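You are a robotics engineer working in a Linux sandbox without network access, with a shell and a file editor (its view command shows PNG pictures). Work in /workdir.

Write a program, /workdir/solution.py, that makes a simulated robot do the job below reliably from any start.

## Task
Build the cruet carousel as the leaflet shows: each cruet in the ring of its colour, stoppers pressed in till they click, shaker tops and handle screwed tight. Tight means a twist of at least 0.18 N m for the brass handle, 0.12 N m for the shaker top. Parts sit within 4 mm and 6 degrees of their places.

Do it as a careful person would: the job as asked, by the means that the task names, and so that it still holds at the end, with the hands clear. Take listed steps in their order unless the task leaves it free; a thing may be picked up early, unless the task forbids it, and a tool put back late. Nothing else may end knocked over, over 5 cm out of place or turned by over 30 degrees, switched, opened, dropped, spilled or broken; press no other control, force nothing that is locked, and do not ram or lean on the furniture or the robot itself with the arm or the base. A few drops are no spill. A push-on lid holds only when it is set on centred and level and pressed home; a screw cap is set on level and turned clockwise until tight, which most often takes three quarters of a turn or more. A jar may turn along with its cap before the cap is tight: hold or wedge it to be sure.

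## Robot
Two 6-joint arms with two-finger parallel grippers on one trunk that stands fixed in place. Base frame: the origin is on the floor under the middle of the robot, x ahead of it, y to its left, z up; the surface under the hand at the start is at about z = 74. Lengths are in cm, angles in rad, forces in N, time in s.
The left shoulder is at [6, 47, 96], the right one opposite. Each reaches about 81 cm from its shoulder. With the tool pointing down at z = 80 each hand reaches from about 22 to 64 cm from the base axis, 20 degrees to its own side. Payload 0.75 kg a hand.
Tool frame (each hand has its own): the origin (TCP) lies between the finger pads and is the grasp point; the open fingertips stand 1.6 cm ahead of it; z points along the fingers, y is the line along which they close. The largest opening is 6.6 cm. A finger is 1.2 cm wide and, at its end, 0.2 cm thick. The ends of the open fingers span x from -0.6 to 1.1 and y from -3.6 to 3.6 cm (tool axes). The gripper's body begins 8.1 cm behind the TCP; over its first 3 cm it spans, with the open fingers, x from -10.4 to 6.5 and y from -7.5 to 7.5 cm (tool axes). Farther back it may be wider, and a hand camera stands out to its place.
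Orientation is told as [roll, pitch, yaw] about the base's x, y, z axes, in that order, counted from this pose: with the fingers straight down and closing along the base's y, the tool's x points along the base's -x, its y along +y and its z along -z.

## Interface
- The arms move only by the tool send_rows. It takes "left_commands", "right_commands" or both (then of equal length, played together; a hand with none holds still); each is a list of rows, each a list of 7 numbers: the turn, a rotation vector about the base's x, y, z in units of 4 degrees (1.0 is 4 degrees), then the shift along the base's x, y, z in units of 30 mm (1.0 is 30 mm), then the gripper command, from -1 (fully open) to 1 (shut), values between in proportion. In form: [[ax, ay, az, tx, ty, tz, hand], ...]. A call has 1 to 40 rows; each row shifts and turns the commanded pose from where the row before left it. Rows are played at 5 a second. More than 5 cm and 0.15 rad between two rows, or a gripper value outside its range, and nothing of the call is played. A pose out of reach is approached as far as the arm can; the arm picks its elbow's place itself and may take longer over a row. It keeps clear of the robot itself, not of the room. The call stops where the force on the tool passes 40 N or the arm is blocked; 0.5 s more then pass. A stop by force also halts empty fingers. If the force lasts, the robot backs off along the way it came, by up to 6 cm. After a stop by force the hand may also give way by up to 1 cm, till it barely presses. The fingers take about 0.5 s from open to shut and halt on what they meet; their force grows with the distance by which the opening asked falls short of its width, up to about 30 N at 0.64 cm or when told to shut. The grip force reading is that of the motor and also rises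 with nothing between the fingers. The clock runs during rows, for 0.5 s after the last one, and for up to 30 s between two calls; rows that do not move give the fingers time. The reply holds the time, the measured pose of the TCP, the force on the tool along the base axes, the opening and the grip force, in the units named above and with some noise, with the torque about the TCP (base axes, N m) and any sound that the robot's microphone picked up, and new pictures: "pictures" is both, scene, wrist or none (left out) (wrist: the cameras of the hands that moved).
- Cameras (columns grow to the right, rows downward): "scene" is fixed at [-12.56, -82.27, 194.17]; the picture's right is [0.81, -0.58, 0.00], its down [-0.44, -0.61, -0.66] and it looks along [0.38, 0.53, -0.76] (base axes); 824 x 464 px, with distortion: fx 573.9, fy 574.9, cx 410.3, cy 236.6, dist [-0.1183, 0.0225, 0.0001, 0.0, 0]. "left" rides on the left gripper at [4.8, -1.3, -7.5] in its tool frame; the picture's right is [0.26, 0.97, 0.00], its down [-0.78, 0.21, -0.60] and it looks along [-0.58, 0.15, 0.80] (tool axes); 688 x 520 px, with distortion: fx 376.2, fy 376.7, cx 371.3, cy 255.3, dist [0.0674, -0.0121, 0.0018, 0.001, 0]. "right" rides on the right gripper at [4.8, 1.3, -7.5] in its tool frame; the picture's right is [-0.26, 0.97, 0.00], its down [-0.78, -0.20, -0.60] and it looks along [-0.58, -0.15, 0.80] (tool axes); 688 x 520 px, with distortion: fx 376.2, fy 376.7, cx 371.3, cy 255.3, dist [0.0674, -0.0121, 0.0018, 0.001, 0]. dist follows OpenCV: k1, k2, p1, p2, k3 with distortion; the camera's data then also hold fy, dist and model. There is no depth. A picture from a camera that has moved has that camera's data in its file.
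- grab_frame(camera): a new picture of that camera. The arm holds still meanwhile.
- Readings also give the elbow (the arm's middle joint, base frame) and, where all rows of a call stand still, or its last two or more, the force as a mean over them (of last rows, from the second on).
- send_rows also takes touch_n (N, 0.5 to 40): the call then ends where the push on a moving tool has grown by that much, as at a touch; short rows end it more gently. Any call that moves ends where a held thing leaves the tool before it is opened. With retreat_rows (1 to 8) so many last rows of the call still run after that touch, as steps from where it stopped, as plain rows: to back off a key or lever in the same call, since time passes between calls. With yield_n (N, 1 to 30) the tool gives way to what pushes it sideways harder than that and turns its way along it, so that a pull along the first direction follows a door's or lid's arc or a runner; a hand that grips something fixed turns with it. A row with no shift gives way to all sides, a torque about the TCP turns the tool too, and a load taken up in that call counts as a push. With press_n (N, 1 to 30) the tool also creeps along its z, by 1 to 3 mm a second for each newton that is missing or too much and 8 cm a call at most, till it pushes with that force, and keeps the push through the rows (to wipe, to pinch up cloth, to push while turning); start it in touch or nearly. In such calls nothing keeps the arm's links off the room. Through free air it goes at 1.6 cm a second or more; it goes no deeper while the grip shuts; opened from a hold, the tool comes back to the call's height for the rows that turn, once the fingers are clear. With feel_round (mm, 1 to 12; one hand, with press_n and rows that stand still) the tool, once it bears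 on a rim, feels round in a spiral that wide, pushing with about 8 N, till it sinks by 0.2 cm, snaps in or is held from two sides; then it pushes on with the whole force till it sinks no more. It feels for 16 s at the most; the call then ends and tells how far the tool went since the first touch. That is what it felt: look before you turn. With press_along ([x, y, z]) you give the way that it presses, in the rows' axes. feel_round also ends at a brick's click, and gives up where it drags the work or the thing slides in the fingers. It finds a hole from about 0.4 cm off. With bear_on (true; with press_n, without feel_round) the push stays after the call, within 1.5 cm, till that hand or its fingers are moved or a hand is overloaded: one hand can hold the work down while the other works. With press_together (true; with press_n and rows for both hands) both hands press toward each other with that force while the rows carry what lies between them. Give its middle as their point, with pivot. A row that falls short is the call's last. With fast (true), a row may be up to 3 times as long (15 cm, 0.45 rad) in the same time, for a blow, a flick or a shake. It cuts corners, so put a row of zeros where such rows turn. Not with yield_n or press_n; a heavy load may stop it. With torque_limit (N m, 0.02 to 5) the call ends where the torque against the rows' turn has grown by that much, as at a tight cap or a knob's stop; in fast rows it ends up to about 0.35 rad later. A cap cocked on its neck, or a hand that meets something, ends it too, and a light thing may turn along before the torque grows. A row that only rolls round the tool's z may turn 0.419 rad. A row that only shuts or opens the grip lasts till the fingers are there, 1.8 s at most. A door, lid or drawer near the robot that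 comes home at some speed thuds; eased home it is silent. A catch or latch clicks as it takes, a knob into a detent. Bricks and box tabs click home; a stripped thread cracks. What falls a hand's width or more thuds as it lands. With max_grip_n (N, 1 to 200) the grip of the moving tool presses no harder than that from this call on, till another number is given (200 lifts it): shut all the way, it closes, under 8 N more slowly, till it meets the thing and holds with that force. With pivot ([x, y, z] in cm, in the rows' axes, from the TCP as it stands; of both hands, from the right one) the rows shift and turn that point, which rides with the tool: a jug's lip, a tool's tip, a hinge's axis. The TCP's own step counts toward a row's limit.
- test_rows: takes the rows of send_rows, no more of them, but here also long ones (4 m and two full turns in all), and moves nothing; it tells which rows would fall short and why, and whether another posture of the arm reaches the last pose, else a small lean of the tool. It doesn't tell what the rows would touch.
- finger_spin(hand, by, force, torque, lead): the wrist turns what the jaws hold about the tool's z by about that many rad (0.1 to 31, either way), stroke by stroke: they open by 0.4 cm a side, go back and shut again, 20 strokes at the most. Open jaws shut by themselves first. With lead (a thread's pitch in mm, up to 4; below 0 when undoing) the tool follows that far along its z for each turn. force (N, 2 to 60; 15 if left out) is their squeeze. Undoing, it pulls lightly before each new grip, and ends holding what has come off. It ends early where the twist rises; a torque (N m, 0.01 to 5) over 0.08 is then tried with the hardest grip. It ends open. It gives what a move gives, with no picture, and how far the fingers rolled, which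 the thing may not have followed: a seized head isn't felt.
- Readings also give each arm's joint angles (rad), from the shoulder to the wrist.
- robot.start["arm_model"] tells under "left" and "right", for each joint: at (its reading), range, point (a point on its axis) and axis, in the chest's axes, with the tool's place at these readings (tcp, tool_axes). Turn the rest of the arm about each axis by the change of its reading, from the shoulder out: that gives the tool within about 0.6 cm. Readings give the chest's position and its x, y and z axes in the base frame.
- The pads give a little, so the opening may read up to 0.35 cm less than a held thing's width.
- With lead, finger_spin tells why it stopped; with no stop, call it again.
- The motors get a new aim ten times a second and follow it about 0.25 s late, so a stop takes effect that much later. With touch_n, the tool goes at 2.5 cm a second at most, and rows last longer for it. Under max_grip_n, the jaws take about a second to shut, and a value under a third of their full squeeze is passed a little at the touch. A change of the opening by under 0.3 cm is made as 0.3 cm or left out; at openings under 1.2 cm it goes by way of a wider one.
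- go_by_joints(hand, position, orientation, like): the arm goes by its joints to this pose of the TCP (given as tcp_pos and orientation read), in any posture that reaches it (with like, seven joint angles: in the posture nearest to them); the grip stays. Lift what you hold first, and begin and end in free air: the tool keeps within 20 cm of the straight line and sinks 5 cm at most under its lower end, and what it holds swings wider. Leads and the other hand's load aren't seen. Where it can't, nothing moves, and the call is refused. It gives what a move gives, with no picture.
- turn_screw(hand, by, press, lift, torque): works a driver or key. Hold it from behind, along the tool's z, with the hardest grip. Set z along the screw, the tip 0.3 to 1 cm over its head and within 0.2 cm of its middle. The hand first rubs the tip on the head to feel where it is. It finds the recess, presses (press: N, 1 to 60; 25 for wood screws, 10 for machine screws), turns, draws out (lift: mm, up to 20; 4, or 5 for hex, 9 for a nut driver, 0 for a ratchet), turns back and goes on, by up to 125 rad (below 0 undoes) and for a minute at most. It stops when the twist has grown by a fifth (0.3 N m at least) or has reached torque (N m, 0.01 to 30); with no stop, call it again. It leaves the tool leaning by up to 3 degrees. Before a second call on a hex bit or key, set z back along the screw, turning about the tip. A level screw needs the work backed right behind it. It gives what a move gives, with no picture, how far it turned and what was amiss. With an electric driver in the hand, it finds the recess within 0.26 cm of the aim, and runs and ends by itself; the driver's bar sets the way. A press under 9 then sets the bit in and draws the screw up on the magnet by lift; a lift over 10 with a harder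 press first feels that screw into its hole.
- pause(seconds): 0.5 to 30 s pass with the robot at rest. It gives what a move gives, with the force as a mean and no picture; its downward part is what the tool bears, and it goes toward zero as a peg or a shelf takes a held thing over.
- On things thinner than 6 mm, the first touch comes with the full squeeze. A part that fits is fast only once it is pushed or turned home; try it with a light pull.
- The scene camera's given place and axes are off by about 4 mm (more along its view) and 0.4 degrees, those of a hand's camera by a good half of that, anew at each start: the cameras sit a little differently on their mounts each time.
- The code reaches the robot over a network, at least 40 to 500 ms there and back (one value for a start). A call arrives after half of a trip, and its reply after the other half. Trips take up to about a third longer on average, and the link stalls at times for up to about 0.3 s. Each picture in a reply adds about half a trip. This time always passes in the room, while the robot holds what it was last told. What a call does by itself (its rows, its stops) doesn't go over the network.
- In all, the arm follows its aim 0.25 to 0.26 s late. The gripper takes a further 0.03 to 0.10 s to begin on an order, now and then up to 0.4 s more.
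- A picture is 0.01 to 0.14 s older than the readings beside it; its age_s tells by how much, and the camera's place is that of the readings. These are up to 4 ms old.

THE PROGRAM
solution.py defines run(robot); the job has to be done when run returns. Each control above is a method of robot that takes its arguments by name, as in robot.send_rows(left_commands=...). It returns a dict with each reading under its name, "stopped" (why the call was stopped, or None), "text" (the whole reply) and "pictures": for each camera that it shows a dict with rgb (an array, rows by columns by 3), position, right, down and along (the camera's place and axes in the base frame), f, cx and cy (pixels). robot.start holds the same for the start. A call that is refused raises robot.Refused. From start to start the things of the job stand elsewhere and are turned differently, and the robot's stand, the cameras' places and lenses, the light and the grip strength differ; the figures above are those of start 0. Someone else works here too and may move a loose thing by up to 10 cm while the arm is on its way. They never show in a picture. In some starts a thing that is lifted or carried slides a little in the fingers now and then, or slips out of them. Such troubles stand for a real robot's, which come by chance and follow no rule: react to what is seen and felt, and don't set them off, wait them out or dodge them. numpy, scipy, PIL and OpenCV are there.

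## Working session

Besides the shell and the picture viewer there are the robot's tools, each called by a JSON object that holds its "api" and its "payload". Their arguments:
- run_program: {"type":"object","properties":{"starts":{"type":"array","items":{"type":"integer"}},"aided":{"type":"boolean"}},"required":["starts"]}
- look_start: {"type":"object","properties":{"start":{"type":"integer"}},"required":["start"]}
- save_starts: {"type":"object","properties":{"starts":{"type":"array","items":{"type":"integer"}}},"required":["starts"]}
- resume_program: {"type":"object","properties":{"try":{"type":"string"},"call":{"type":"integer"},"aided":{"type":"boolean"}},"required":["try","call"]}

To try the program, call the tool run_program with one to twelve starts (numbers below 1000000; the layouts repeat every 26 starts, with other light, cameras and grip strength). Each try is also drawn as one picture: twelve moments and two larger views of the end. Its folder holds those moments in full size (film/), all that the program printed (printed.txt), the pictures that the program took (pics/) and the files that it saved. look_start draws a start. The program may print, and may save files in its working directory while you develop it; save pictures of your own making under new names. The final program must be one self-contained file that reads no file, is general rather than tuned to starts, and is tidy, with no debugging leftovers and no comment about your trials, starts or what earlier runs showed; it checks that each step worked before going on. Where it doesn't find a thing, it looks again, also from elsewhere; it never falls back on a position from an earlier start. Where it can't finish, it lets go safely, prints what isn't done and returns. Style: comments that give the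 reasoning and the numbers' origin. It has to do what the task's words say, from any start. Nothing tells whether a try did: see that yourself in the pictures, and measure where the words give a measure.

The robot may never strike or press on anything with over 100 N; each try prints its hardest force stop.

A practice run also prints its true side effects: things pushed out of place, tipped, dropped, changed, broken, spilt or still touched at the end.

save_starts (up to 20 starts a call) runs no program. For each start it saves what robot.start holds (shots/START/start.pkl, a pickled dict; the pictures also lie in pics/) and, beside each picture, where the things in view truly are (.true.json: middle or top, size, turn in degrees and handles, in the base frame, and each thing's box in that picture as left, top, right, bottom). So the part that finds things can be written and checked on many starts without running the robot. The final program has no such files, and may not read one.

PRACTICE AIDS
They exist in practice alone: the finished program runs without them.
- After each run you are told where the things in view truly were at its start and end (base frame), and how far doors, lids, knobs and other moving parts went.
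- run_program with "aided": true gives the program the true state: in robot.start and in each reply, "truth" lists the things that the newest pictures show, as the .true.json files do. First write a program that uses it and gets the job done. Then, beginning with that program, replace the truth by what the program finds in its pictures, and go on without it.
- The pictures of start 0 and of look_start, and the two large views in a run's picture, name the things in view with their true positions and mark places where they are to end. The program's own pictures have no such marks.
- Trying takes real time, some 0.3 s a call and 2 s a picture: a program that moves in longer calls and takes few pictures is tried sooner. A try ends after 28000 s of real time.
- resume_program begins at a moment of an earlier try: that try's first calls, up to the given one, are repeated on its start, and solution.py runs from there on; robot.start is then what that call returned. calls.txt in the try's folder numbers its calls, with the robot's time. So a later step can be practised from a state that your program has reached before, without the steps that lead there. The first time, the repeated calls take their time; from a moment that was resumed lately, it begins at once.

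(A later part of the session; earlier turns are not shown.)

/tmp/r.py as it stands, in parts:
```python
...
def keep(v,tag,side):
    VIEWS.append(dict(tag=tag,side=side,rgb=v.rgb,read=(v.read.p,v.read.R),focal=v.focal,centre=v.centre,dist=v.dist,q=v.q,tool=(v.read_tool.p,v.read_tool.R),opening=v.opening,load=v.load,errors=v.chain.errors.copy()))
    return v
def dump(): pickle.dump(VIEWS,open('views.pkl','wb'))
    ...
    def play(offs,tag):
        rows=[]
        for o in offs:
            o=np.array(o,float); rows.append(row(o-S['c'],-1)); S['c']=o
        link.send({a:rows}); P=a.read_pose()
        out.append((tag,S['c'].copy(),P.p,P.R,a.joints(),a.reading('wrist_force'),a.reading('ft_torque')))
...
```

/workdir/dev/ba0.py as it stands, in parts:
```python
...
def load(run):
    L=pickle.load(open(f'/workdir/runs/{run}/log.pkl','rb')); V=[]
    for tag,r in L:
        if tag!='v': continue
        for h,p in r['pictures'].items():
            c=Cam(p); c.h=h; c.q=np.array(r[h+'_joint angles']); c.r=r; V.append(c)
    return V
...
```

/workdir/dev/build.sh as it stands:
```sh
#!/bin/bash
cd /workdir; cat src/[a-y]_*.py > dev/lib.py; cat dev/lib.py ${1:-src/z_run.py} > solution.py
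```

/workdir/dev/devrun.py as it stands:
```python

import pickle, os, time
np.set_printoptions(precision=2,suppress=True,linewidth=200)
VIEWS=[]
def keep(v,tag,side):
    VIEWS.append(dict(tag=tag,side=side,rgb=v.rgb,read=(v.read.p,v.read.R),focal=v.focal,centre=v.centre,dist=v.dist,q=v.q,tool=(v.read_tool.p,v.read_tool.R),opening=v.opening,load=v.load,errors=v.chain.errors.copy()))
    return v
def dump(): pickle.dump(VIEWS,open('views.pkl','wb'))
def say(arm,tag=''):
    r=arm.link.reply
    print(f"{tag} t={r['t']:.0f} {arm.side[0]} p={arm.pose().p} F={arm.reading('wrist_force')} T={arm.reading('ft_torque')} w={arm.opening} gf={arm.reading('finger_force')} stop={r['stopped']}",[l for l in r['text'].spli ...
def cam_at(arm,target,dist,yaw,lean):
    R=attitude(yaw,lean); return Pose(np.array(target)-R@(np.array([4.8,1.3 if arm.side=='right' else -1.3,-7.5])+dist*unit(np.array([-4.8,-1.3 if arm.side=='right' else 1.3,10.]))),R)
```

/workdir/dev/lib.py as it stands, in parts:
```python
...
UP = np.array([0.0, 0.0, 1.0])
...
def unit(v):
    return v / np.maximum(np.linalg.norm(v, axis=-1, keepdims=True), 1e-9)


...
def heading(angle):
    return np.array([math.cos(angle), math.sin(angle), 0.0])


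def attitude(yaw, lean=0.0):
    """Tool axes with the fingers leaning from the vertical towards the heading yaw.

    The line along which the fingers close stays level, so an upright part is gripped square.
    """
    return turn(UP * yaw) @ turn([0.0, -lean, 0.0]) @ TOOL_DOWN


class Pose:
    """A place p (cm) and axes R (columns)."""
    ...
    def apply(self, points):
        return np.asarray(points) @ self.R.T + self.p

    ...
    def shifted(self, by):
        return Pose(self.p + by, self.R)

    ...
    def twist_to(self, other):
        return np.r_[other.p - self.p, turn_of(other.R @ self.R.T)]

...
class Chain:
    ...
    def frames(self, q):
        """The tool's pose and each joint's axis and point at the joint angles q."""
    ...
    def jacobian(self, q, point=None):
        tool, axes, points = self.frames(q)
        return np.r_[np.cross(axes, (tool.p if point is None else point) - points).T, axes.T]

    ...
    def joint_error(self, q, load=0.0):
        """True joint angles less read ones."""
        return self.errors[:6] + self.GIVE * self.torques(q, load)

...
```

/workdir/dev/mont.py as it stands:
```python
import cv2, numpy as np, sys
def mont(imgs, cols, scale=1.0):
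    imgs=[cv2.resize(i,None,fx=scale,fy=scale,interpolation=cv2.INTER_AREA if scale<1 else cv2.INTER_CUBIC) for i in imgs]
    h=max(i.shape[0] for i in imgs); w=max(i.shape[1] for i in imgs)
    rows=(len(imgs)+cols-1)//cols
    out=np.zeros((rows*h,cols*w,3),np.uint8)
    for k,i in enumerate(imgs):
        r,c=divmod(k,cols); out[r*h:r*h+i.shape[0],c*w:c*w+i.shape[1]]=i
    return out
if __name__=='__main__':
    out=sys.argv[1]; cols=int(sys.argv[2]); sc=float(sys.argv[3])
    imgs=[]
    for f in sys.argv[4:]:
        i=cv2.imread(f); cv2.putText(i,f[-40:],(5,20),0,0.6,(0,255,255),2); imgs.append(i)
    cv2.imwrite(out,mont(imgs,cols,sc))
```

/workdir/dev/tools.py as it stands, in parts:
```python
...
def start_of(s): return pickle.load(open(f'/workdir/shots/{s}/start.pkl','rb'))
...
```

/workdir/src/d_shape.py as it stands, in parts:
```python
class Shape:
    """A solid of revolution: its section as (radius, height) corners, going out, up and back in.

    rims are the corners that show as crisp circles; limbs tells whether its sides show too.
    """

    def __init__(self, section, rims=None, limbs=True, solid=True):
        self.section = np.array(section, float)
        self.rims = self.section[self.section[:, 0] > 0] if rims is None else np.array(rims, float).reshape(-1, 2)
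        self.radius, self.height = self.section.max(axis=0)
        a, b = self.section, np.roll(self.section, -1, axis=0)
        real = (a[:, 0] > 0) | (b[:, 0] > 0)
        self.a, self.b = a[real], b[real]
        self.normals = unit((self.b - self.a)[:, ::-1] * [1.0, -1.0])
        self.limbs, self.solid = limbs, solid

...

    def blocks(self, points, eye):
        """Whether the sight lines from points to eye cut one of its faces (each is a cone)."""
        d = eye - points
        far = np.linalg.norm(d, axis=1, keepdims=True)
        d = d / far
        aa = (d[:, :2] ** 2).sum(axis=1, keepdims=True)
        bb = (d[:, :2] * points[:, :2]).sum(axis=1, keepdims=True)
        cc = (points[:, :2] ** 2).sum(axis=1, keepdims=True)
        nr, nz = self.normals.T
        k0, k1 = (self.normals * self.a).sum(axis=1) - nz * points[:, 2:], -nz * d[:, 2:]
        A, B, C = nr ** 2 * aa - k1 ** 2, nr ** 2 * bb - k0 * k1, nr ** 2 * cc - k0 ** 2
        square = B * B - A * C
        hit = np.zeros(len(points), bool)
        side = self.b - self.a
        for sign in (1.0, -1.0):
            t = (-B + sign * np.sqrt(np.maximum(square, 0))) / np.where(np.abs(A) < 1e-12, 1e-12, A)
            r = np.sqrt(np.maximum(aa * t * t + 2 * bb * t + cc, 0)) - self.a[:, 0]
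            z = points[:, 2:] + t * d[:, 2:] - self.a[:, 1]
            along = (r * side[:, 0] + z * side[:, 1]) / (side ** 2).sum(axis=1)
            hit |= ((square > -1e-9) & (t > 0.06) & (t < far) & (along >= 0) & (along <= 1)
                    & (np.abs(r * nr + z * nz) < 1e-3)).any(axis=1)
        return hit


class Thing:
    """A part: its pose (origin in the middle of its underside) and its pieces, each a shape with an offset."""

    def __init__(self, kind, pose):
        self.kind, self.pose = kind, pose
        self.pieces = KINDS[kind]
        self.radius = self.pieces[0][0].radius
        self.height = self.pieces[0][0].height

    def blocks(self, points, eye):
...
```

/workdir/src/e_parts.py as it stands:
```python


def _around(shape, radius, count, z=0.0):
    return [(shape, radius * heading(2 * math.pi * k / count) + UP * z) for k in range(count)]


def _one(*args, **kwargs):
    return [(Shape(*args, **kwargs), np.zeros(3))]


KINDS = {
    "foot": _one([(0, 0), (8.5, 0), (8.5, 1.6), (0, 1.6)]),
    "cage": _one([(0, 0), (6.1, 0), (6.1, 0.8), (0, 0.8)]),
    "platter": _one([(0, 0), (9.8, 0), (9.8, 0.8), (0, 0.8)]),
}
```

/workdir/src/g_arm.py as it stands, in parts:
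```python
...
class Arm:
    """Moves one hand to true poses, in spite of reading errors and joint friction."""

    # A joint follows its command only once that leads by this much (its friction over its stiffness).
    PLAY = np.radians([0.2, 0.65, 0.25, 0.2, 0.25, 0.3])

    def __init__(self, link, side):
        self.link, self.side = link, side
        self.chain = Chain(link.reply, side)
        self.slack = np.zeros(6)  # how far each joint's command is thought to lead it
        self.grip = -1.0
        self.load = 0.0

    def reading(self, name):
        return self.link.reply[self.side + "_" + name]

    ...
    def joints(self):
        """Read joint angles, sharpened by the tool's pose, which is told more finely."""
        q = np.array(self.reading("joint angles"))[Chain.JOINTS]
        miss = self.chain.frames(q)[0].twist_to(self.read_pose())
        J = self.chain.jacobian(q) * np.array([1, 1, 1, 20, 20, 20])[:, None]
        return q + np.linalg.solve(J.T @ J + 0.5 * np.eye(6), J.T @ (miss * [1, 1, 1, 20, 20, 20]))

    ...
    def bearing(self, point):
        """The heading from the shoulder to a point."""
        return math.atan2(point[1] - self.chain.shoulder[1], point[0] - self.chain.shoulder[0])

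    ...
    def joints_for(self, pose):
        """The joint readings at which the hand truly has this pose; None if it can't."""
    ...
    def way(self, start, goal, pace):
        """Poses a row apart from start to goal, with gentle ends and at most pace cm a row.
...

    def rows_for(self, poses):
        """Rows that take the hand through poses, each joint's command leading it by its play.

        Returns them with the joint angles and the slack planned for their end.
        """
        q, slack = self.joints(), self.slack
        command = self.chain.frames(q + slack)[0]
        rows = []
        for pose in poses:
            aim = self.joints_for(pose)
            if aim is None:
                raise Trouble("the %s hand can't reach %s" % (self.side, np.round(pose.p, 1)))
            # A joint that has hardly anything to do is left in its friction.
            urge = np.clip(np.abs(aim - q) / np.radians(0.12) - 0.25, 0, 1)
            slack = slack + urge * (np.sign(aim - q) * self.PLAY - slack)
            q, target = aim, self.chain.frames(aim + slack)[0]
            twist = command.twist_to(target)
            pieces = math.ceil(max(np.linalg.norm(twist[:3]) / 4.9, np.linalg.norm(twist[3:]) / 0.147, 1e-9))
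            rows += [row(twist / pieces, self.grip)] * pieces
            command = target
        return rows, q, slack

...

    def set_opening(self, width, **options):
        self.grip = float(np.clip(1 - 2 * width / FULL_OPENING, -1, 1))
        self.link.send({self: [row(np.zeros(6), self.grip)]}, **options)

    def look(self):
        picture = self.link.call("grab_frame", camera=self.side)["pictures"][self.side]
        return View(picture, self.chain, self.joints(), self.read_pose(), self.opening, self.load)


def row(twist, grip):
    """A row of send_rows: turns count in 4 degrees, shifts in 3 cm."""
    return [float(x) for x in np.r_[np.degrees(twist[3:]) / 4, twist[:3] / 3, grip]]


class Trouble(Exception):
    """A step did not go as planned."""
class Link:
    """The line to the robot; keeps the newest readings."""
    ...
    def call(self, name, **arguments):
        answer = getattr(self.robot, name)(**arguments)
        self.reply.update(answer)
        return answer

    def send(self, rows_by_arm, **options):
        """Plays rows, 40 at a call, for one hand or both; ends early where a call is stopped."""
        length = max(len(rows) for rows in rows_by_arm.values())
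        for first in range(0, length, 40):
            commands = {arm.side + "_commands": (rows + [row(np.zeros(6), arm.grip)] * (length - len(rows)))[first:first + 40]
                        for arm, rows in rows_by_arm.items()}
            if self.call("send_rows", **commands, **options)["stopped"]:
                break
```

View /workdir/v/a.png

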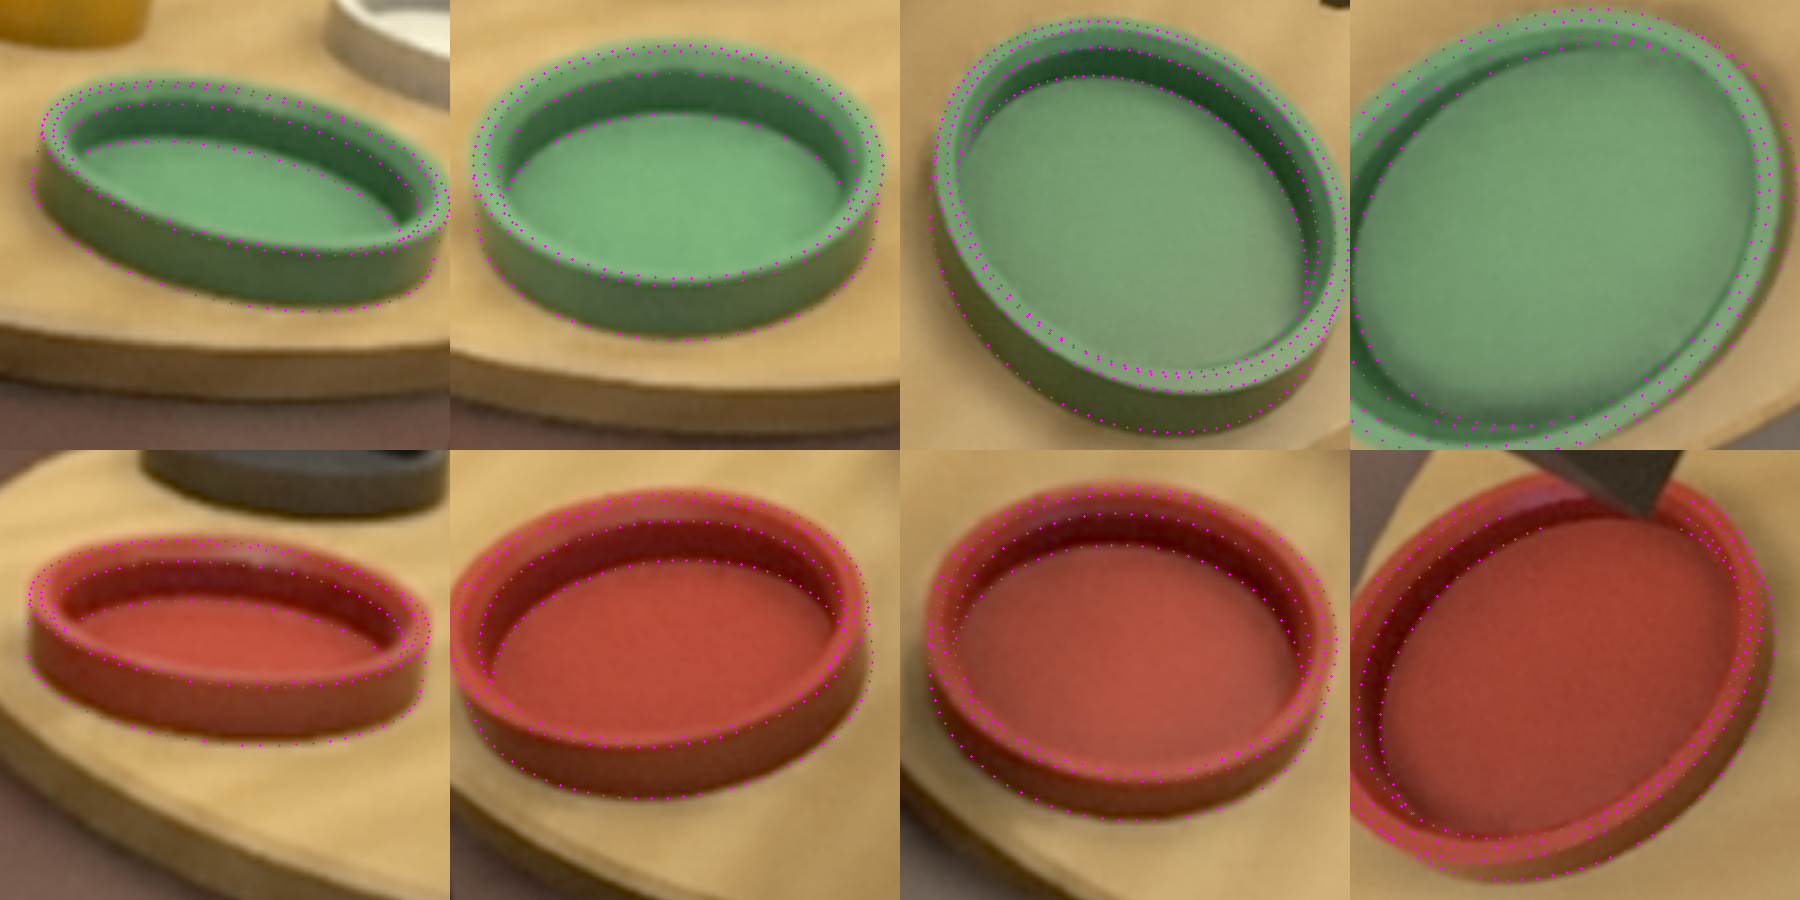

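```bash
cd /workdir/dev
cat > t13.py <<'E'
from tools import *
import json,glob
for s in range(26):
    T={}
    sizes={}
    for f in glob.glob(f'/workdir/shots/{s}/pics/*.true.json'):
        j=json.load(open(f)); j=j if isinstance(j,list) else j.get('things',j)
        for t in j: T.setdefault(t['name'],set()).add(tuple(t['centre']))
    d=lambda n,y: [np.hypot(c[0]-6,c[1]-y) for c in T.get(n,[])]
    f=list(T['carousel foot'])[0]
    cr=sum([d(n,-47) for n in('soy bottle','vinegar bottle','salt shaker','pepper shaker','chilli pot')],[])
    print(s,'foot',f[:2],'L %.0f R %.0f'%(d('carousel foot',47)[0],d('carousel foot',-47)[0]),'cage',np.round(d('ball cage',-47)),'platter',np.round(d('bamboo platter',47)),'cruet max %.0f'%max(cr),'collar',np.round(d('brass collar',47)),'balls',np.round(sorted(d('steel ball',47))))
E
python3 t13.py; cat /workdir/shots/3/pics/*scene*.true.json | head -c 1500
```

```text
0 foot (45.5, -11.8) L 71 R 53 cage [48.] platter [54.] cruet max 52 collar [41.] balls [31. 34. 35. 37. 45. 48.]
1 foot (36.4, -3.1) L 59 R 53 cage [43.] platter [45.] cruet max 50 collar [34.] balls [26. 27. 28. 31. 34. 38.]
2 foot (44.5, -7.8) L 67 R 55 cage [47.] platter [51.] cruet max 55 collar [37.] balls [29. 34. 38. 38. 41. 45.]
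3 foot (51.4, 6.6) L 61 R 70 cage [60.] platter [54.] cruet max 71 collar [40.] balls [36. 38. 39. 41. 42. 50.]
4 foot (49.3, -8.3) L 70 R 58 cage [56.] platter [60.] cruet max 64 collar [62.] balls [42. 43. 45. 47. 48. 51.]
5 foot (53.8, 1.1) L 66 R 68 cage [59.] platter [56.] cruet max 66 collar [52.] balls [36. 36. 38. 42. 42. 44.]
6 foot (51.7, -10.5) L 73 R 58 cage [53.] platter [58.] cruet max 59 collar [48.] balls [40. 44. 44. 48. 48. 52.]
7 foot (43.7, 2.1) L 59 R 62 cage [54.] platter [51.] cruet max 63 collar [56.] balls [36. 37. 38. 40. 41. 45.]
8 foot (45.2, -2.3) L 63 R 59 cage [51.] platter [53.] cruet max 62 collar [46.] balls [32. 37. 38. 40. 41. 44.]
9 foot (57.4, -5.2) L 73 R 66 cage [63.] platter [64.] cruet max 69 collar [57.] balls [43. 47. 49. 51. 52. 55.]
10 foot (50.2, 7.5) L 59 R 70 cage [56.] platter [49.] cruet max 67 collar [59.] balls [30. 33. 35. 35. 37. 37.]
11 foot (50.4, 8.1) L 59 R 71 cage [60.] platter [54.] cruet max 68 collar [46.] balls [35. 35. 38. 39. 40. 42.]
12 foot (51.7, -9.6) L 73 R 59 cage [50.] platter [56.] cruet max 58 collar [45.] balls [33. 36. 40. 41. 44. 48.]
13 foot (46.1, -3.2) L 64 R 59 cage [48.] platter [48.] cruet max 57 collar [34.] balls [26. 30. 32. 33. 36. 39.]
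14 foot (51.8, -8.0) L 72 R 60 cage [56.] platter [60.] cruet max 63 collar [49.] balls [38. 40. 43. 47. 48. 51.]
15 foot (50.5, -1.1) L 66 R 64 cage [53.] platter [53.] cruet max 61 collar [46.] balls [32. 39. 40. 41. 44. 45.]
16 foot (46.7, -7.1) L 68 R 57 cage [53.] platter [56.] cruet max 59 collar [42.] balls [35. 36. 38. 41. 44. 48.]
17 foot (47.9, 2.7) L 61 R 65 cage [49.] platter [46.] cruet max 60 collar [34.] balls [26. 29. 31. 31. 34. 37.]
18 foot (43.4, 8.5) L 54 R 67 cage [51.] platter [45.] cruet max 63 collar [45.] balls [26. 30. 31. 31. 31. 34.]
19 foot (59.0, -5.0) L 74 R 68 cage [53.] platter [58.] cruet max 66 collar [47.] balls [36. 40. 41. 42. 45. 48.]
20 foot (53.3, -12.6) L 76 R 58 cage [48.] platter [58.] cruet max 59 collar [54.] balls [36. 40. 41. 44. 48. 52.]
21 foot (43.9, 8.0) L 54 R 67 cage [55.] platter [44.] cruet max 67 collar [42.] balls [31. 31. 33. 35. 35. 37.]
22 foot (46.2, 0.4) L 62 R 62 cage [49.] platter [45.] cruet max 60 collar [35.] balls [29. 30. 31. 31. 34. 48.]
23 foot (46.1, -7.8) L 68 R 56 cage [53.] platter [56.] cruet max 61 collar [42.] balls [33. 38. 40. 43. 44. 48.]
24 foot (38.5, 2.1) L 55 R 59 cage [49.] platter [46.] cruet max 60 collar [38.] balls [29. 32. 33. 34. 37. 41.]
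25 foot (48.5, -10.0) L 71 R 56 cage [53.] platter [56.] cruet max 60 collar [56.] balls [36. 37. 39. 41. 44. 48.]
{"time_s": 0.0, "things": [{"name": "carousel foot", "centre": [51.4, 6.6, 78.6], "size": [17.0, 17.0, 9.2], "yaw": 9.0, "tilt": 0, "foot_top_z": [74.0, 83.1], "box": [417, 211, 502, 293]}, {"name": "ball cage", "centre": [63.6, -29.0, 75.4], "size": [12.2, 12.0, 1.9], "yaw": -90.0, "tilt": 0, "foot_top_z": [74.5, 76.4], "box": [542, 103, 597, 155]}, {"name": "steel ball", "centre": [55.6, 48.7, 75.5], "size": [2.0, 2.0, 2.0], "yaw": -129.0, "tilt": 0, "foot_top_z": [74.5, 76.5], "box": [255, 328, 266, 339]}, {"name": "steel ball", "centre": [45.6, 35.2, 75.5], "size": [2.0, 2.0, 2.0], "yaw": 106.0, "tilt": 0, "foot_top_z": [74.5, 76.5], "box": [341, 341, 351, 351]}, {"name": "steel ball", "centre": [41.3, 38.8, 75.5], "size": [2.0, 2.0, 2.0], "yaw": -90.0, "tilt": 0, "foot_top_z": [74.5, 76.5], "box": [334, 370, 345, 381]}, {"name": "steel ball", "centre": [41.3, 34.2, 75.5], "size": [2.0, 2.0, 2.0], "yaw": -90.0, "tilt": 0, "foot_top_z": [74.5, 76.5], "box": [356, 358, 363, 369]}, {"name": "steel ball", "centre": [41.3, 29.6, 75.5], "size": [2.0, 2.0, 2.0], "yaw": -90.0, "tilt": 0, "foot_top_z": [74.5, 76.5]}, {"name": "steel ball", "centre": [41.3, 25.0, 75.5], "size": [2.0, 2.0, 2.0], "yaw": -90.0, "tilt": 0, "foot_top_z": [74.5, 76.5]}, {"name": "bamboo platter", "centre": [58.3, 32.7, 76.1], "size": [19.6, 19.6, 3.2], "yaw": -90.0, "tilt": 0, "foot_top_z": [74.5, 77.7], "box": [278, 236, 377, 334]}, {"name": "brass collar", "centre": [46.0, 47.3, 74.9], "size": [2.8, 2.
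```

```bash
cd /workdir && grep -ho '"name": "carousel foot"[^}]*foot_top_z": \[[^]]*\]' shots/*/pics/*.true.json | grep -o 'foot_top_z.*' | sort | uniq -c
python3 - <<'E'
import re
s=open('/workdir/src/d_shape.py').read()
old=s[s.index('class Thing:'):s.index('    def blocks(self, points, eye):\n        points, eye = self.pose.local')]
new='''class Sphere(Shape):
    """A ball resting on its origin; only its silhouette shows."""

    def __init__(self, radius):
        angles = np.linspace(0, math.pi, 9)
        super().__init__(radius * np.c_[np.sin(angles).round(6), 1 - np.cos(angles)], rims=[])

    def edges(self, eye, spacing):
        centre = UP * self.radius
        towards, sine = unit(eye - centre), self.radius / np.linalg.norm(eye - centre)
        a = unit(np.cross(towards, [0.8, 0.6, 0.0]))
        b = np.cross(towards, a)
        phi = np.linspace(0, 2 * math.pi, int(np.clip(2 * math.pi * self.radius / spacing, 16, 80)), endpoint=False)
        c, s = np.cos(phi)[:, None], np.sin(phi)[:, None]
        return centre + self.radius * (sine * towards + math.sqrt(1 - sine ** 2) * (c * a + s * b)), c * b - s * a


class Thing:
    """A part: its pose (origin in the middle of its underside) and its pieces, each a shape with an offset."""

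    def __init__(self, kind, pose):
        self.kind, self.pose = kind, pose
        self.pieces = KINDS[kind]
        self.radius = self.pieces[0][0].radius
        self.height = self.pieces[0][0].height

'''
s=s.replace(old,new)
s=s.replace('''    rims are the corners that show as crisp circles; limbs tells whether its sides show too.''','''    rims lists the corners that show as crisp circles (all, if left out); limbs tells whether its
    sides show too; a hole is not solid.''')
s=s.replace('''self.section[self.section[:, 0] > 0] if rims is None else np.array(rims, float).reshape(-1, 2)''','''self.section[self.section[:, 0] > 0 if rims is None else np.array(rims, int)]''')
open('/workdir/src/d_shape.py','w').write(s)
E
cat > src/e_parts.py <<'E'


TABLE = 74.0  # from the robot's description
TRAY = 74.5  # the trays' floors are 5 mm thick
POCKET_CIRCLE, RING_CIRCLE = 4.6, 6.8


def _one(*args, **kwargs):
    return [(Shape(*args, **kwargs), np.zeros(3))]


def _around(shape, radius, count):
    return [(shape, radius * heading(2 * math.pi * k / count)) for k in range(count)]


# The kit's parts (cm), measured by fitting these sections to close views from several sides.
_SHAKER = _one([(0, 0), (1.82, 0), (2.0, 0.25), (2.0, 4.23), (1.4, 4.66), (1.4, 6.0), (1.03, 6.0), (1.03, 4.6),
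                (0, 4.6)], rims=[1, 3, 4, 5, 6])
_BOTTLE = _one([(0, 0), (1.8, 0), (2.0, 0.27), (1.98, 4.88), (1.08, 6.27), (1.08, 7.62), (0.65, 7.62), (0.65, 6.2),
                (0, 6.2)], rims=[1, 4, 5, 6])
KINDS = {
    "foot": _one([(0, 0), (8.5, 0), (8.5, 1.0), (8.02, 1.55), (5.32, 1.55), (3.89, 1.55), (0.6, 1.55), (0.6, 6.7),
                  (0.5, 6.88), (0.4, 6.88), (0.4, 9.0), (0.28, 9.15), (0, 9.15)], rims=[1, 2, 3, 4, 5, 6, 8, 11]),
    "cage": _one([(0.65, 0), (6.1, 0), (6.1, 1.0), (1.4, 1.0), (1.4, 1.87), (0.65, 1.87)])
    + _around(Shape([(1.06, 0), (1.2, 0), (1.2, 1.0), (1.06, 1.0)], rims=[3], limbs=False, solid=False),
              POCKET_CIRCLE, 6),
    "ball": [(Sphere(1.0), np.zeros(3))],
    "platter": _one([(0.65, 0), (9.8, 0), (9.8, 0.87), (9.65, 1.0), (1.69, 1.0), (1.69, 3.22), (0.68, 3.22)],
                    rims=[1, 2, 4, 5, 6])
    + _around(Shape([(0, 1.0), (2.42, 1.0), (2.42, 1.8), (2.32, 1.8), (2.13, 1.58), (2.13, 1.03), (0, 1.03)],
                    rims=[1, 2, 4, 5]), RING_CIRCLE, 5),
    "collar": _one([(0.45, 0), (1.4, 0), (1.4, 0.8), (0.52, 0.8)]),
    "handle": _one([(0, 0), (1.26, 0), (1.26, 1.59), (0.55, 2.09), (0.55, 4.3), (1.27, 4.61), (1.27, 5.81),
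                    (0.78, 6.33), (0, 6.33)]),
    "pepper": _SHAKER,
    "salt": _SHAKER,
    "chilli": _one([(0, 0), (1.85, 0), (2.0, 0.22), (2.0, 4.8), (1.64, 4.8), (1.64, 0.8), (0, 0.8)], rims=[1, 3, 4]),
    "vinegar": _BOTTLE,
    "soy": _BOTTLE,
    "lid": _one([(0, 0), (1.5, 0), (1.5, 0.68), (2.0, 0.68), (2.0, 0.98), (0.69, 1.42), (0.69, 2.58), (0.5, 2.8),
                 (0, 2.8)]),
    "stopper": _one([(0, 0), (0.55, 0), (0.55, 0.71), (0.79, 0.71), (1.1, 1.19), (1.1, 2.05), (0.81, 2.53), (0, 2.53)],
                    rims=[1, 3, 4, 6]),
    "top": _one([(0, 0), (1.66, 0), (1.66, 1.56), (0, 1.56)]),
}
E
python3 - <<'E'
s=open('/workdir/src/g_arm.py').read()
a=s.index('    def rows_for(self, poses):'); b=s.index('    def set_opening(')
new='''    def joints_along(self, poses):
        path = [self.joints_for(pose) for pose in poses]
        for pose, q in zip(poses, path):
            if q is None:
                raise Trouble("the %s hand can't reach %s" % (self.side, np.round(pose.p, 1)))
        return path

    def rows_for(self, path):
        """Rows that take the joints along path, each joint's command leading it by its play."""
        q = self.joints()
        command = self.chain.frames(q + self.slack)[0]
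        rows = []
        for aim in path:
            # A joint that has hardly anything to do is left in its friction.
            urge = np.clip(np.abs(aim - q) / np.radians(0.12) - 0.25, 0, 1)
            self.slack = self.slack + urge * (np.sign(aim - q) * self.PLAY - self.slack)
            q, target = aim, self.chain.frames(aim + self.slack)[0]
            twist = command.twist_to(target)
            pieces = math.ceil(max(np.linalg.norm(twist[:3]) / 4.9, np.linalg.norm(twist[3:]) / 0.147, 1e-9))
            rows += [row(twist / pieces, self.grip)] * pieces
            command = target
        return rows

    def path_through(self, goals, pace):
        poses = [self.pose()]
        for goal in goals:
            poses += self.way(poses[-1], goal, pace)
        return self.joints_along(poses[1:])

    def move(self, *goals, pace=4.0, **options):
        return self.link.send({self: self.rows_for(self.path_through(goals, pace))}, **options)

    def run_in(self, q, lift):
        """Joint angles of a short last run to q in which every joint slides one way.

        The hand comes down by lift; joints that have no part in that still go by more than their
        play, so that they all stop the same distance behind their commands each time.
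        """
        down = np.linalg.lstsq(self.chain.jacobian(q), np.r_[-UP, 0, 0, 0], rcond=1e-4)[0]
        sense = np.where(np.abs(down) > 0.001, np.sign(down), self.SENSE)
        run = sense * np.maximum(np.abs(down) * lift, self.RUN)
        return [q - run * share for share in (1.0, 1.0, 0.65, 0.3, 0.0)]

    def approach(self, goal, via=(), lift=1.5, pace=4.0):
        """Comes to goal from a little above; returns what is left of the way (a twist)."""
        path = self.run_in(self.joints_along([goal])[0], lift)
        top = self.chain.frames(path[0] + self.chain.joint_error(path[0], self.load))[0]
        self.link.send({self: self.rows_for(self.path_through([*via, top], pace)[:-1] + path)})
        return self.pose().twist_to(goal)

'''
s=s[:a]+new+s[b:]
s=s.replace('''    PLAY = np.radians([0.2, 0.65, 0.25, 0.2, 0.25, 0.3])
''','''    PLAY = np.radians([0.2, 0.65, 0.25, 0.2, 0.25, 0.3])
    RUN = np.radians([0.7, 1.6, 0.8, 1.0, 1.0, 1.5])
    SENSE = np.array([1.0, 1.0, 1.0, 1.0, 1.0, 1.0])
''')
s=s.replace('''            if self.call("send_rows", **commands, **options)["stopped"]:
                break
''','''            if self.call("send_rows", **commands, **options)["stopped"]:
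                break
        return self.reply["stopped"]
''')
s=s.replace('''    def look(self):
        picture = self.link.call("grab_frame", camera=self.side)["pictures"][self.side]
''','''    def facing(self, target, distance, yaw, lean):
        """The pose at which the camera sees target from that distance, between the fingertips."""
        eye = np.array([4.8, 1.3 if self.side == "right" else -1.3, -7.5])
        R = attitude(yaw, lean)
        return Pose(target - R @ (eye + distance * unit(np.array([0.0, 0.0, 2.5]) - eye)), R)

    def look(self):
        picture = self.link.call("grab_frame", camera=self.side)["pictures"][self.side]
''')
open('/workdir/src/g_arm.py','w').write(s)
E
cat > dev/ex6.py <<'E'
SURVEY = [(40, 46, 30, 0.0, -0.1), (57, 47, 31, 0.4, 0.15), (53, 33, 29, 0.9, 0.35), (37, 24, 28, 0.5, -0.2),
          (63, 27, 33, -0.2, 0.25), (36, 36, 28, -0.6, -0.25), (46, 28, 29, -1.0, 0.0), (52, 18, 29, -1.5, 0.35),
          (64, 6, 42, -0.5, 0.6), (49, 4, 31, -0.8, 0.25), (36, 6, 31, -1.1, 0.1), (58, 14, 36, 0.0, 0.4)]
def run(robot):
    link=Link(robot); A={h:Arm(link,h) for h in('left','right')}
    for x,y,d,yaw,lean in SURVEY:
        rows={}
        for h,s in(('left',1),('right',-1)):
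            a=A[h]; g=a.facing(np.array([x,s*y,TABLE]),d,s*yaw,lean)
            rows[a]=a.rows_for(a.path_through([g],4.5))
        st=link.send(rows)
        if st or 'reach' in link.reply['text']: print(link.reply['text'])
        for h in A: keep(A[h].look(),'s',h)
    dump(); print('t',link.reply['t'])
    # approach test
    rng=np.random.default_rng(1); A['left'].move(Pose([25,35,100],attitude(0))); a=A['right']; out=[]
    for k in range(4):
        T=np.array([rng.uniform(32,50),rng.uniform(-45,-5),90]); g=Pose(T,attitude(a.bearing(T)+rng.uniform(-.7,.7),rng.choice([0,.35])))
        if a.joints_for(g) is None: continue
        es=[]
        for i in range(4):
            e=a.approach(g); es.append(np.r_[10*e[:3],np.degrees(e[3:])]); out.append((k,i,np.degrees(a.joints_for(g)-a.joints()),es[-1]))
        g2=g.shifted(-UP*1.5); a.move(g2,pace=.5); e=a.pose().twist_to(g2); out.append((k,4,np.degrees(a.joints_for(g2)-a.joints()),np.r_[10*e[:3],np.degrees(e[3:])]))
    pickle.dump(out,open('out.pkl','wb'))
E
cat dev/devrun.py dev/ex6.py > /tmp/r.py; dev/build.sh /tmp/r.py; cd dev; python3 - <<'E'
from tools import *
exec(open('ex6.py').read())
class R: start=start_of(0)
link=Link(R); A={h:Arm(link,h) for h in('left','right')}
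for x,y,d,yaw,lean in SURVEY:
    a=A['left']; g=a.facing(np.array([x,y,74.]),d,yaw,lean); q=a.joints_for(g); print(g.p,None if q is None else np.degrees(q),g.apply([[-10.4,0,-10]]))
E
```

```text
     78 foot_top_z": [74.0, 83.1]
[33.88 43.81 94.07] [  6.08  -6.02 120.65   0.65  71.12   5.8 ] [[ 45.23  43.81 102.98]]
[47.35 40.41 92.76] [ 11.34  11.36 101.62  -5.54  60.05  36.69] [[ 55.44  43.84 104.2 ]]
[46.21 21.11 88.72] [ 41.    29.59  83.25 -21.4   69.47 100.51] [[ 50.16  26.08 101.68]]
[34.78 20.56 92.66] [37.25 13.58 99.   11.01 72.48 62.06] [[ 45.47  26.39 100.39]]
[48.24 27.4  93.04] [26.46 15.62 95.63 -4.46 55.02 17.07] [[ 55.69  25.89 105.3 ]]
[32.7  35.89 92.81] [ 24.3    2.06 114.87  -2.55  77.24  -9.25] [[43.06 28.8  99.93]]
[40.11 33.33 92.47] [ 21.83   6.93 107.92  -0.03  65.19 -35.5 ] [[ 45.73  24.58 102.47]]
[48.97 31.35 88.72] [ 11.72  22.25  95.6   22.7   58.59 -85.61] [[ 49.42  25.03 101.68]]
[37.76 16.24 91.37] [ 49.21   5.89 119.46 -28.3   24.7   43.23] [[ 40.34  14.84 105.49]]
[38.1  11.91 91.52] [47.74 18.18 94.9  -0.59 52.66  2.15] [[ 43.4    6.46 103.78]]
[29.18 14.31 93.31] [ 54.21   8.69 103.98   0.99  61.72  -9.29] [[ 33.42   5.98 104.29]]
[38.54 11.11 92.63] [ 55.39  19.78  92.08 -22.48  56.77  65.9 ] [[ 44.22  11.11 105.89]]
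```

```bash
cd /workdir && sed -i 's/(53, 33, 29, 0.9, 0.35)/(53, 33, 31, 0.9, 0.35)/; s/(52, 18, 29, -1.5, 0.35)/(52, 18, 31, -1.5, 0.35)/' dev/ex6.py && python3 - <<'E'
s=open('/workdir/dev/ex6.py').read()
s=s.replace("""    for x,y,d,yaw,lean in SURVEY:
        rows={}
        for h,s in(('left',1),('right',-1)):
""","""    for k in range(len(SURVEY)):
        rows={}
        for h,s in(('left',1),('right',-1)):
            x,y,d,yaw,lean=SURVEY[k if s>0 else -1-k]
""")
open('/workdir/dev/ex6.py','w').write(s)
E
cat dev/devrun.py dev/ex6.py > /tmp/r.py; dev/build.sh /tmp/r.py
```

```text
(no output)
```

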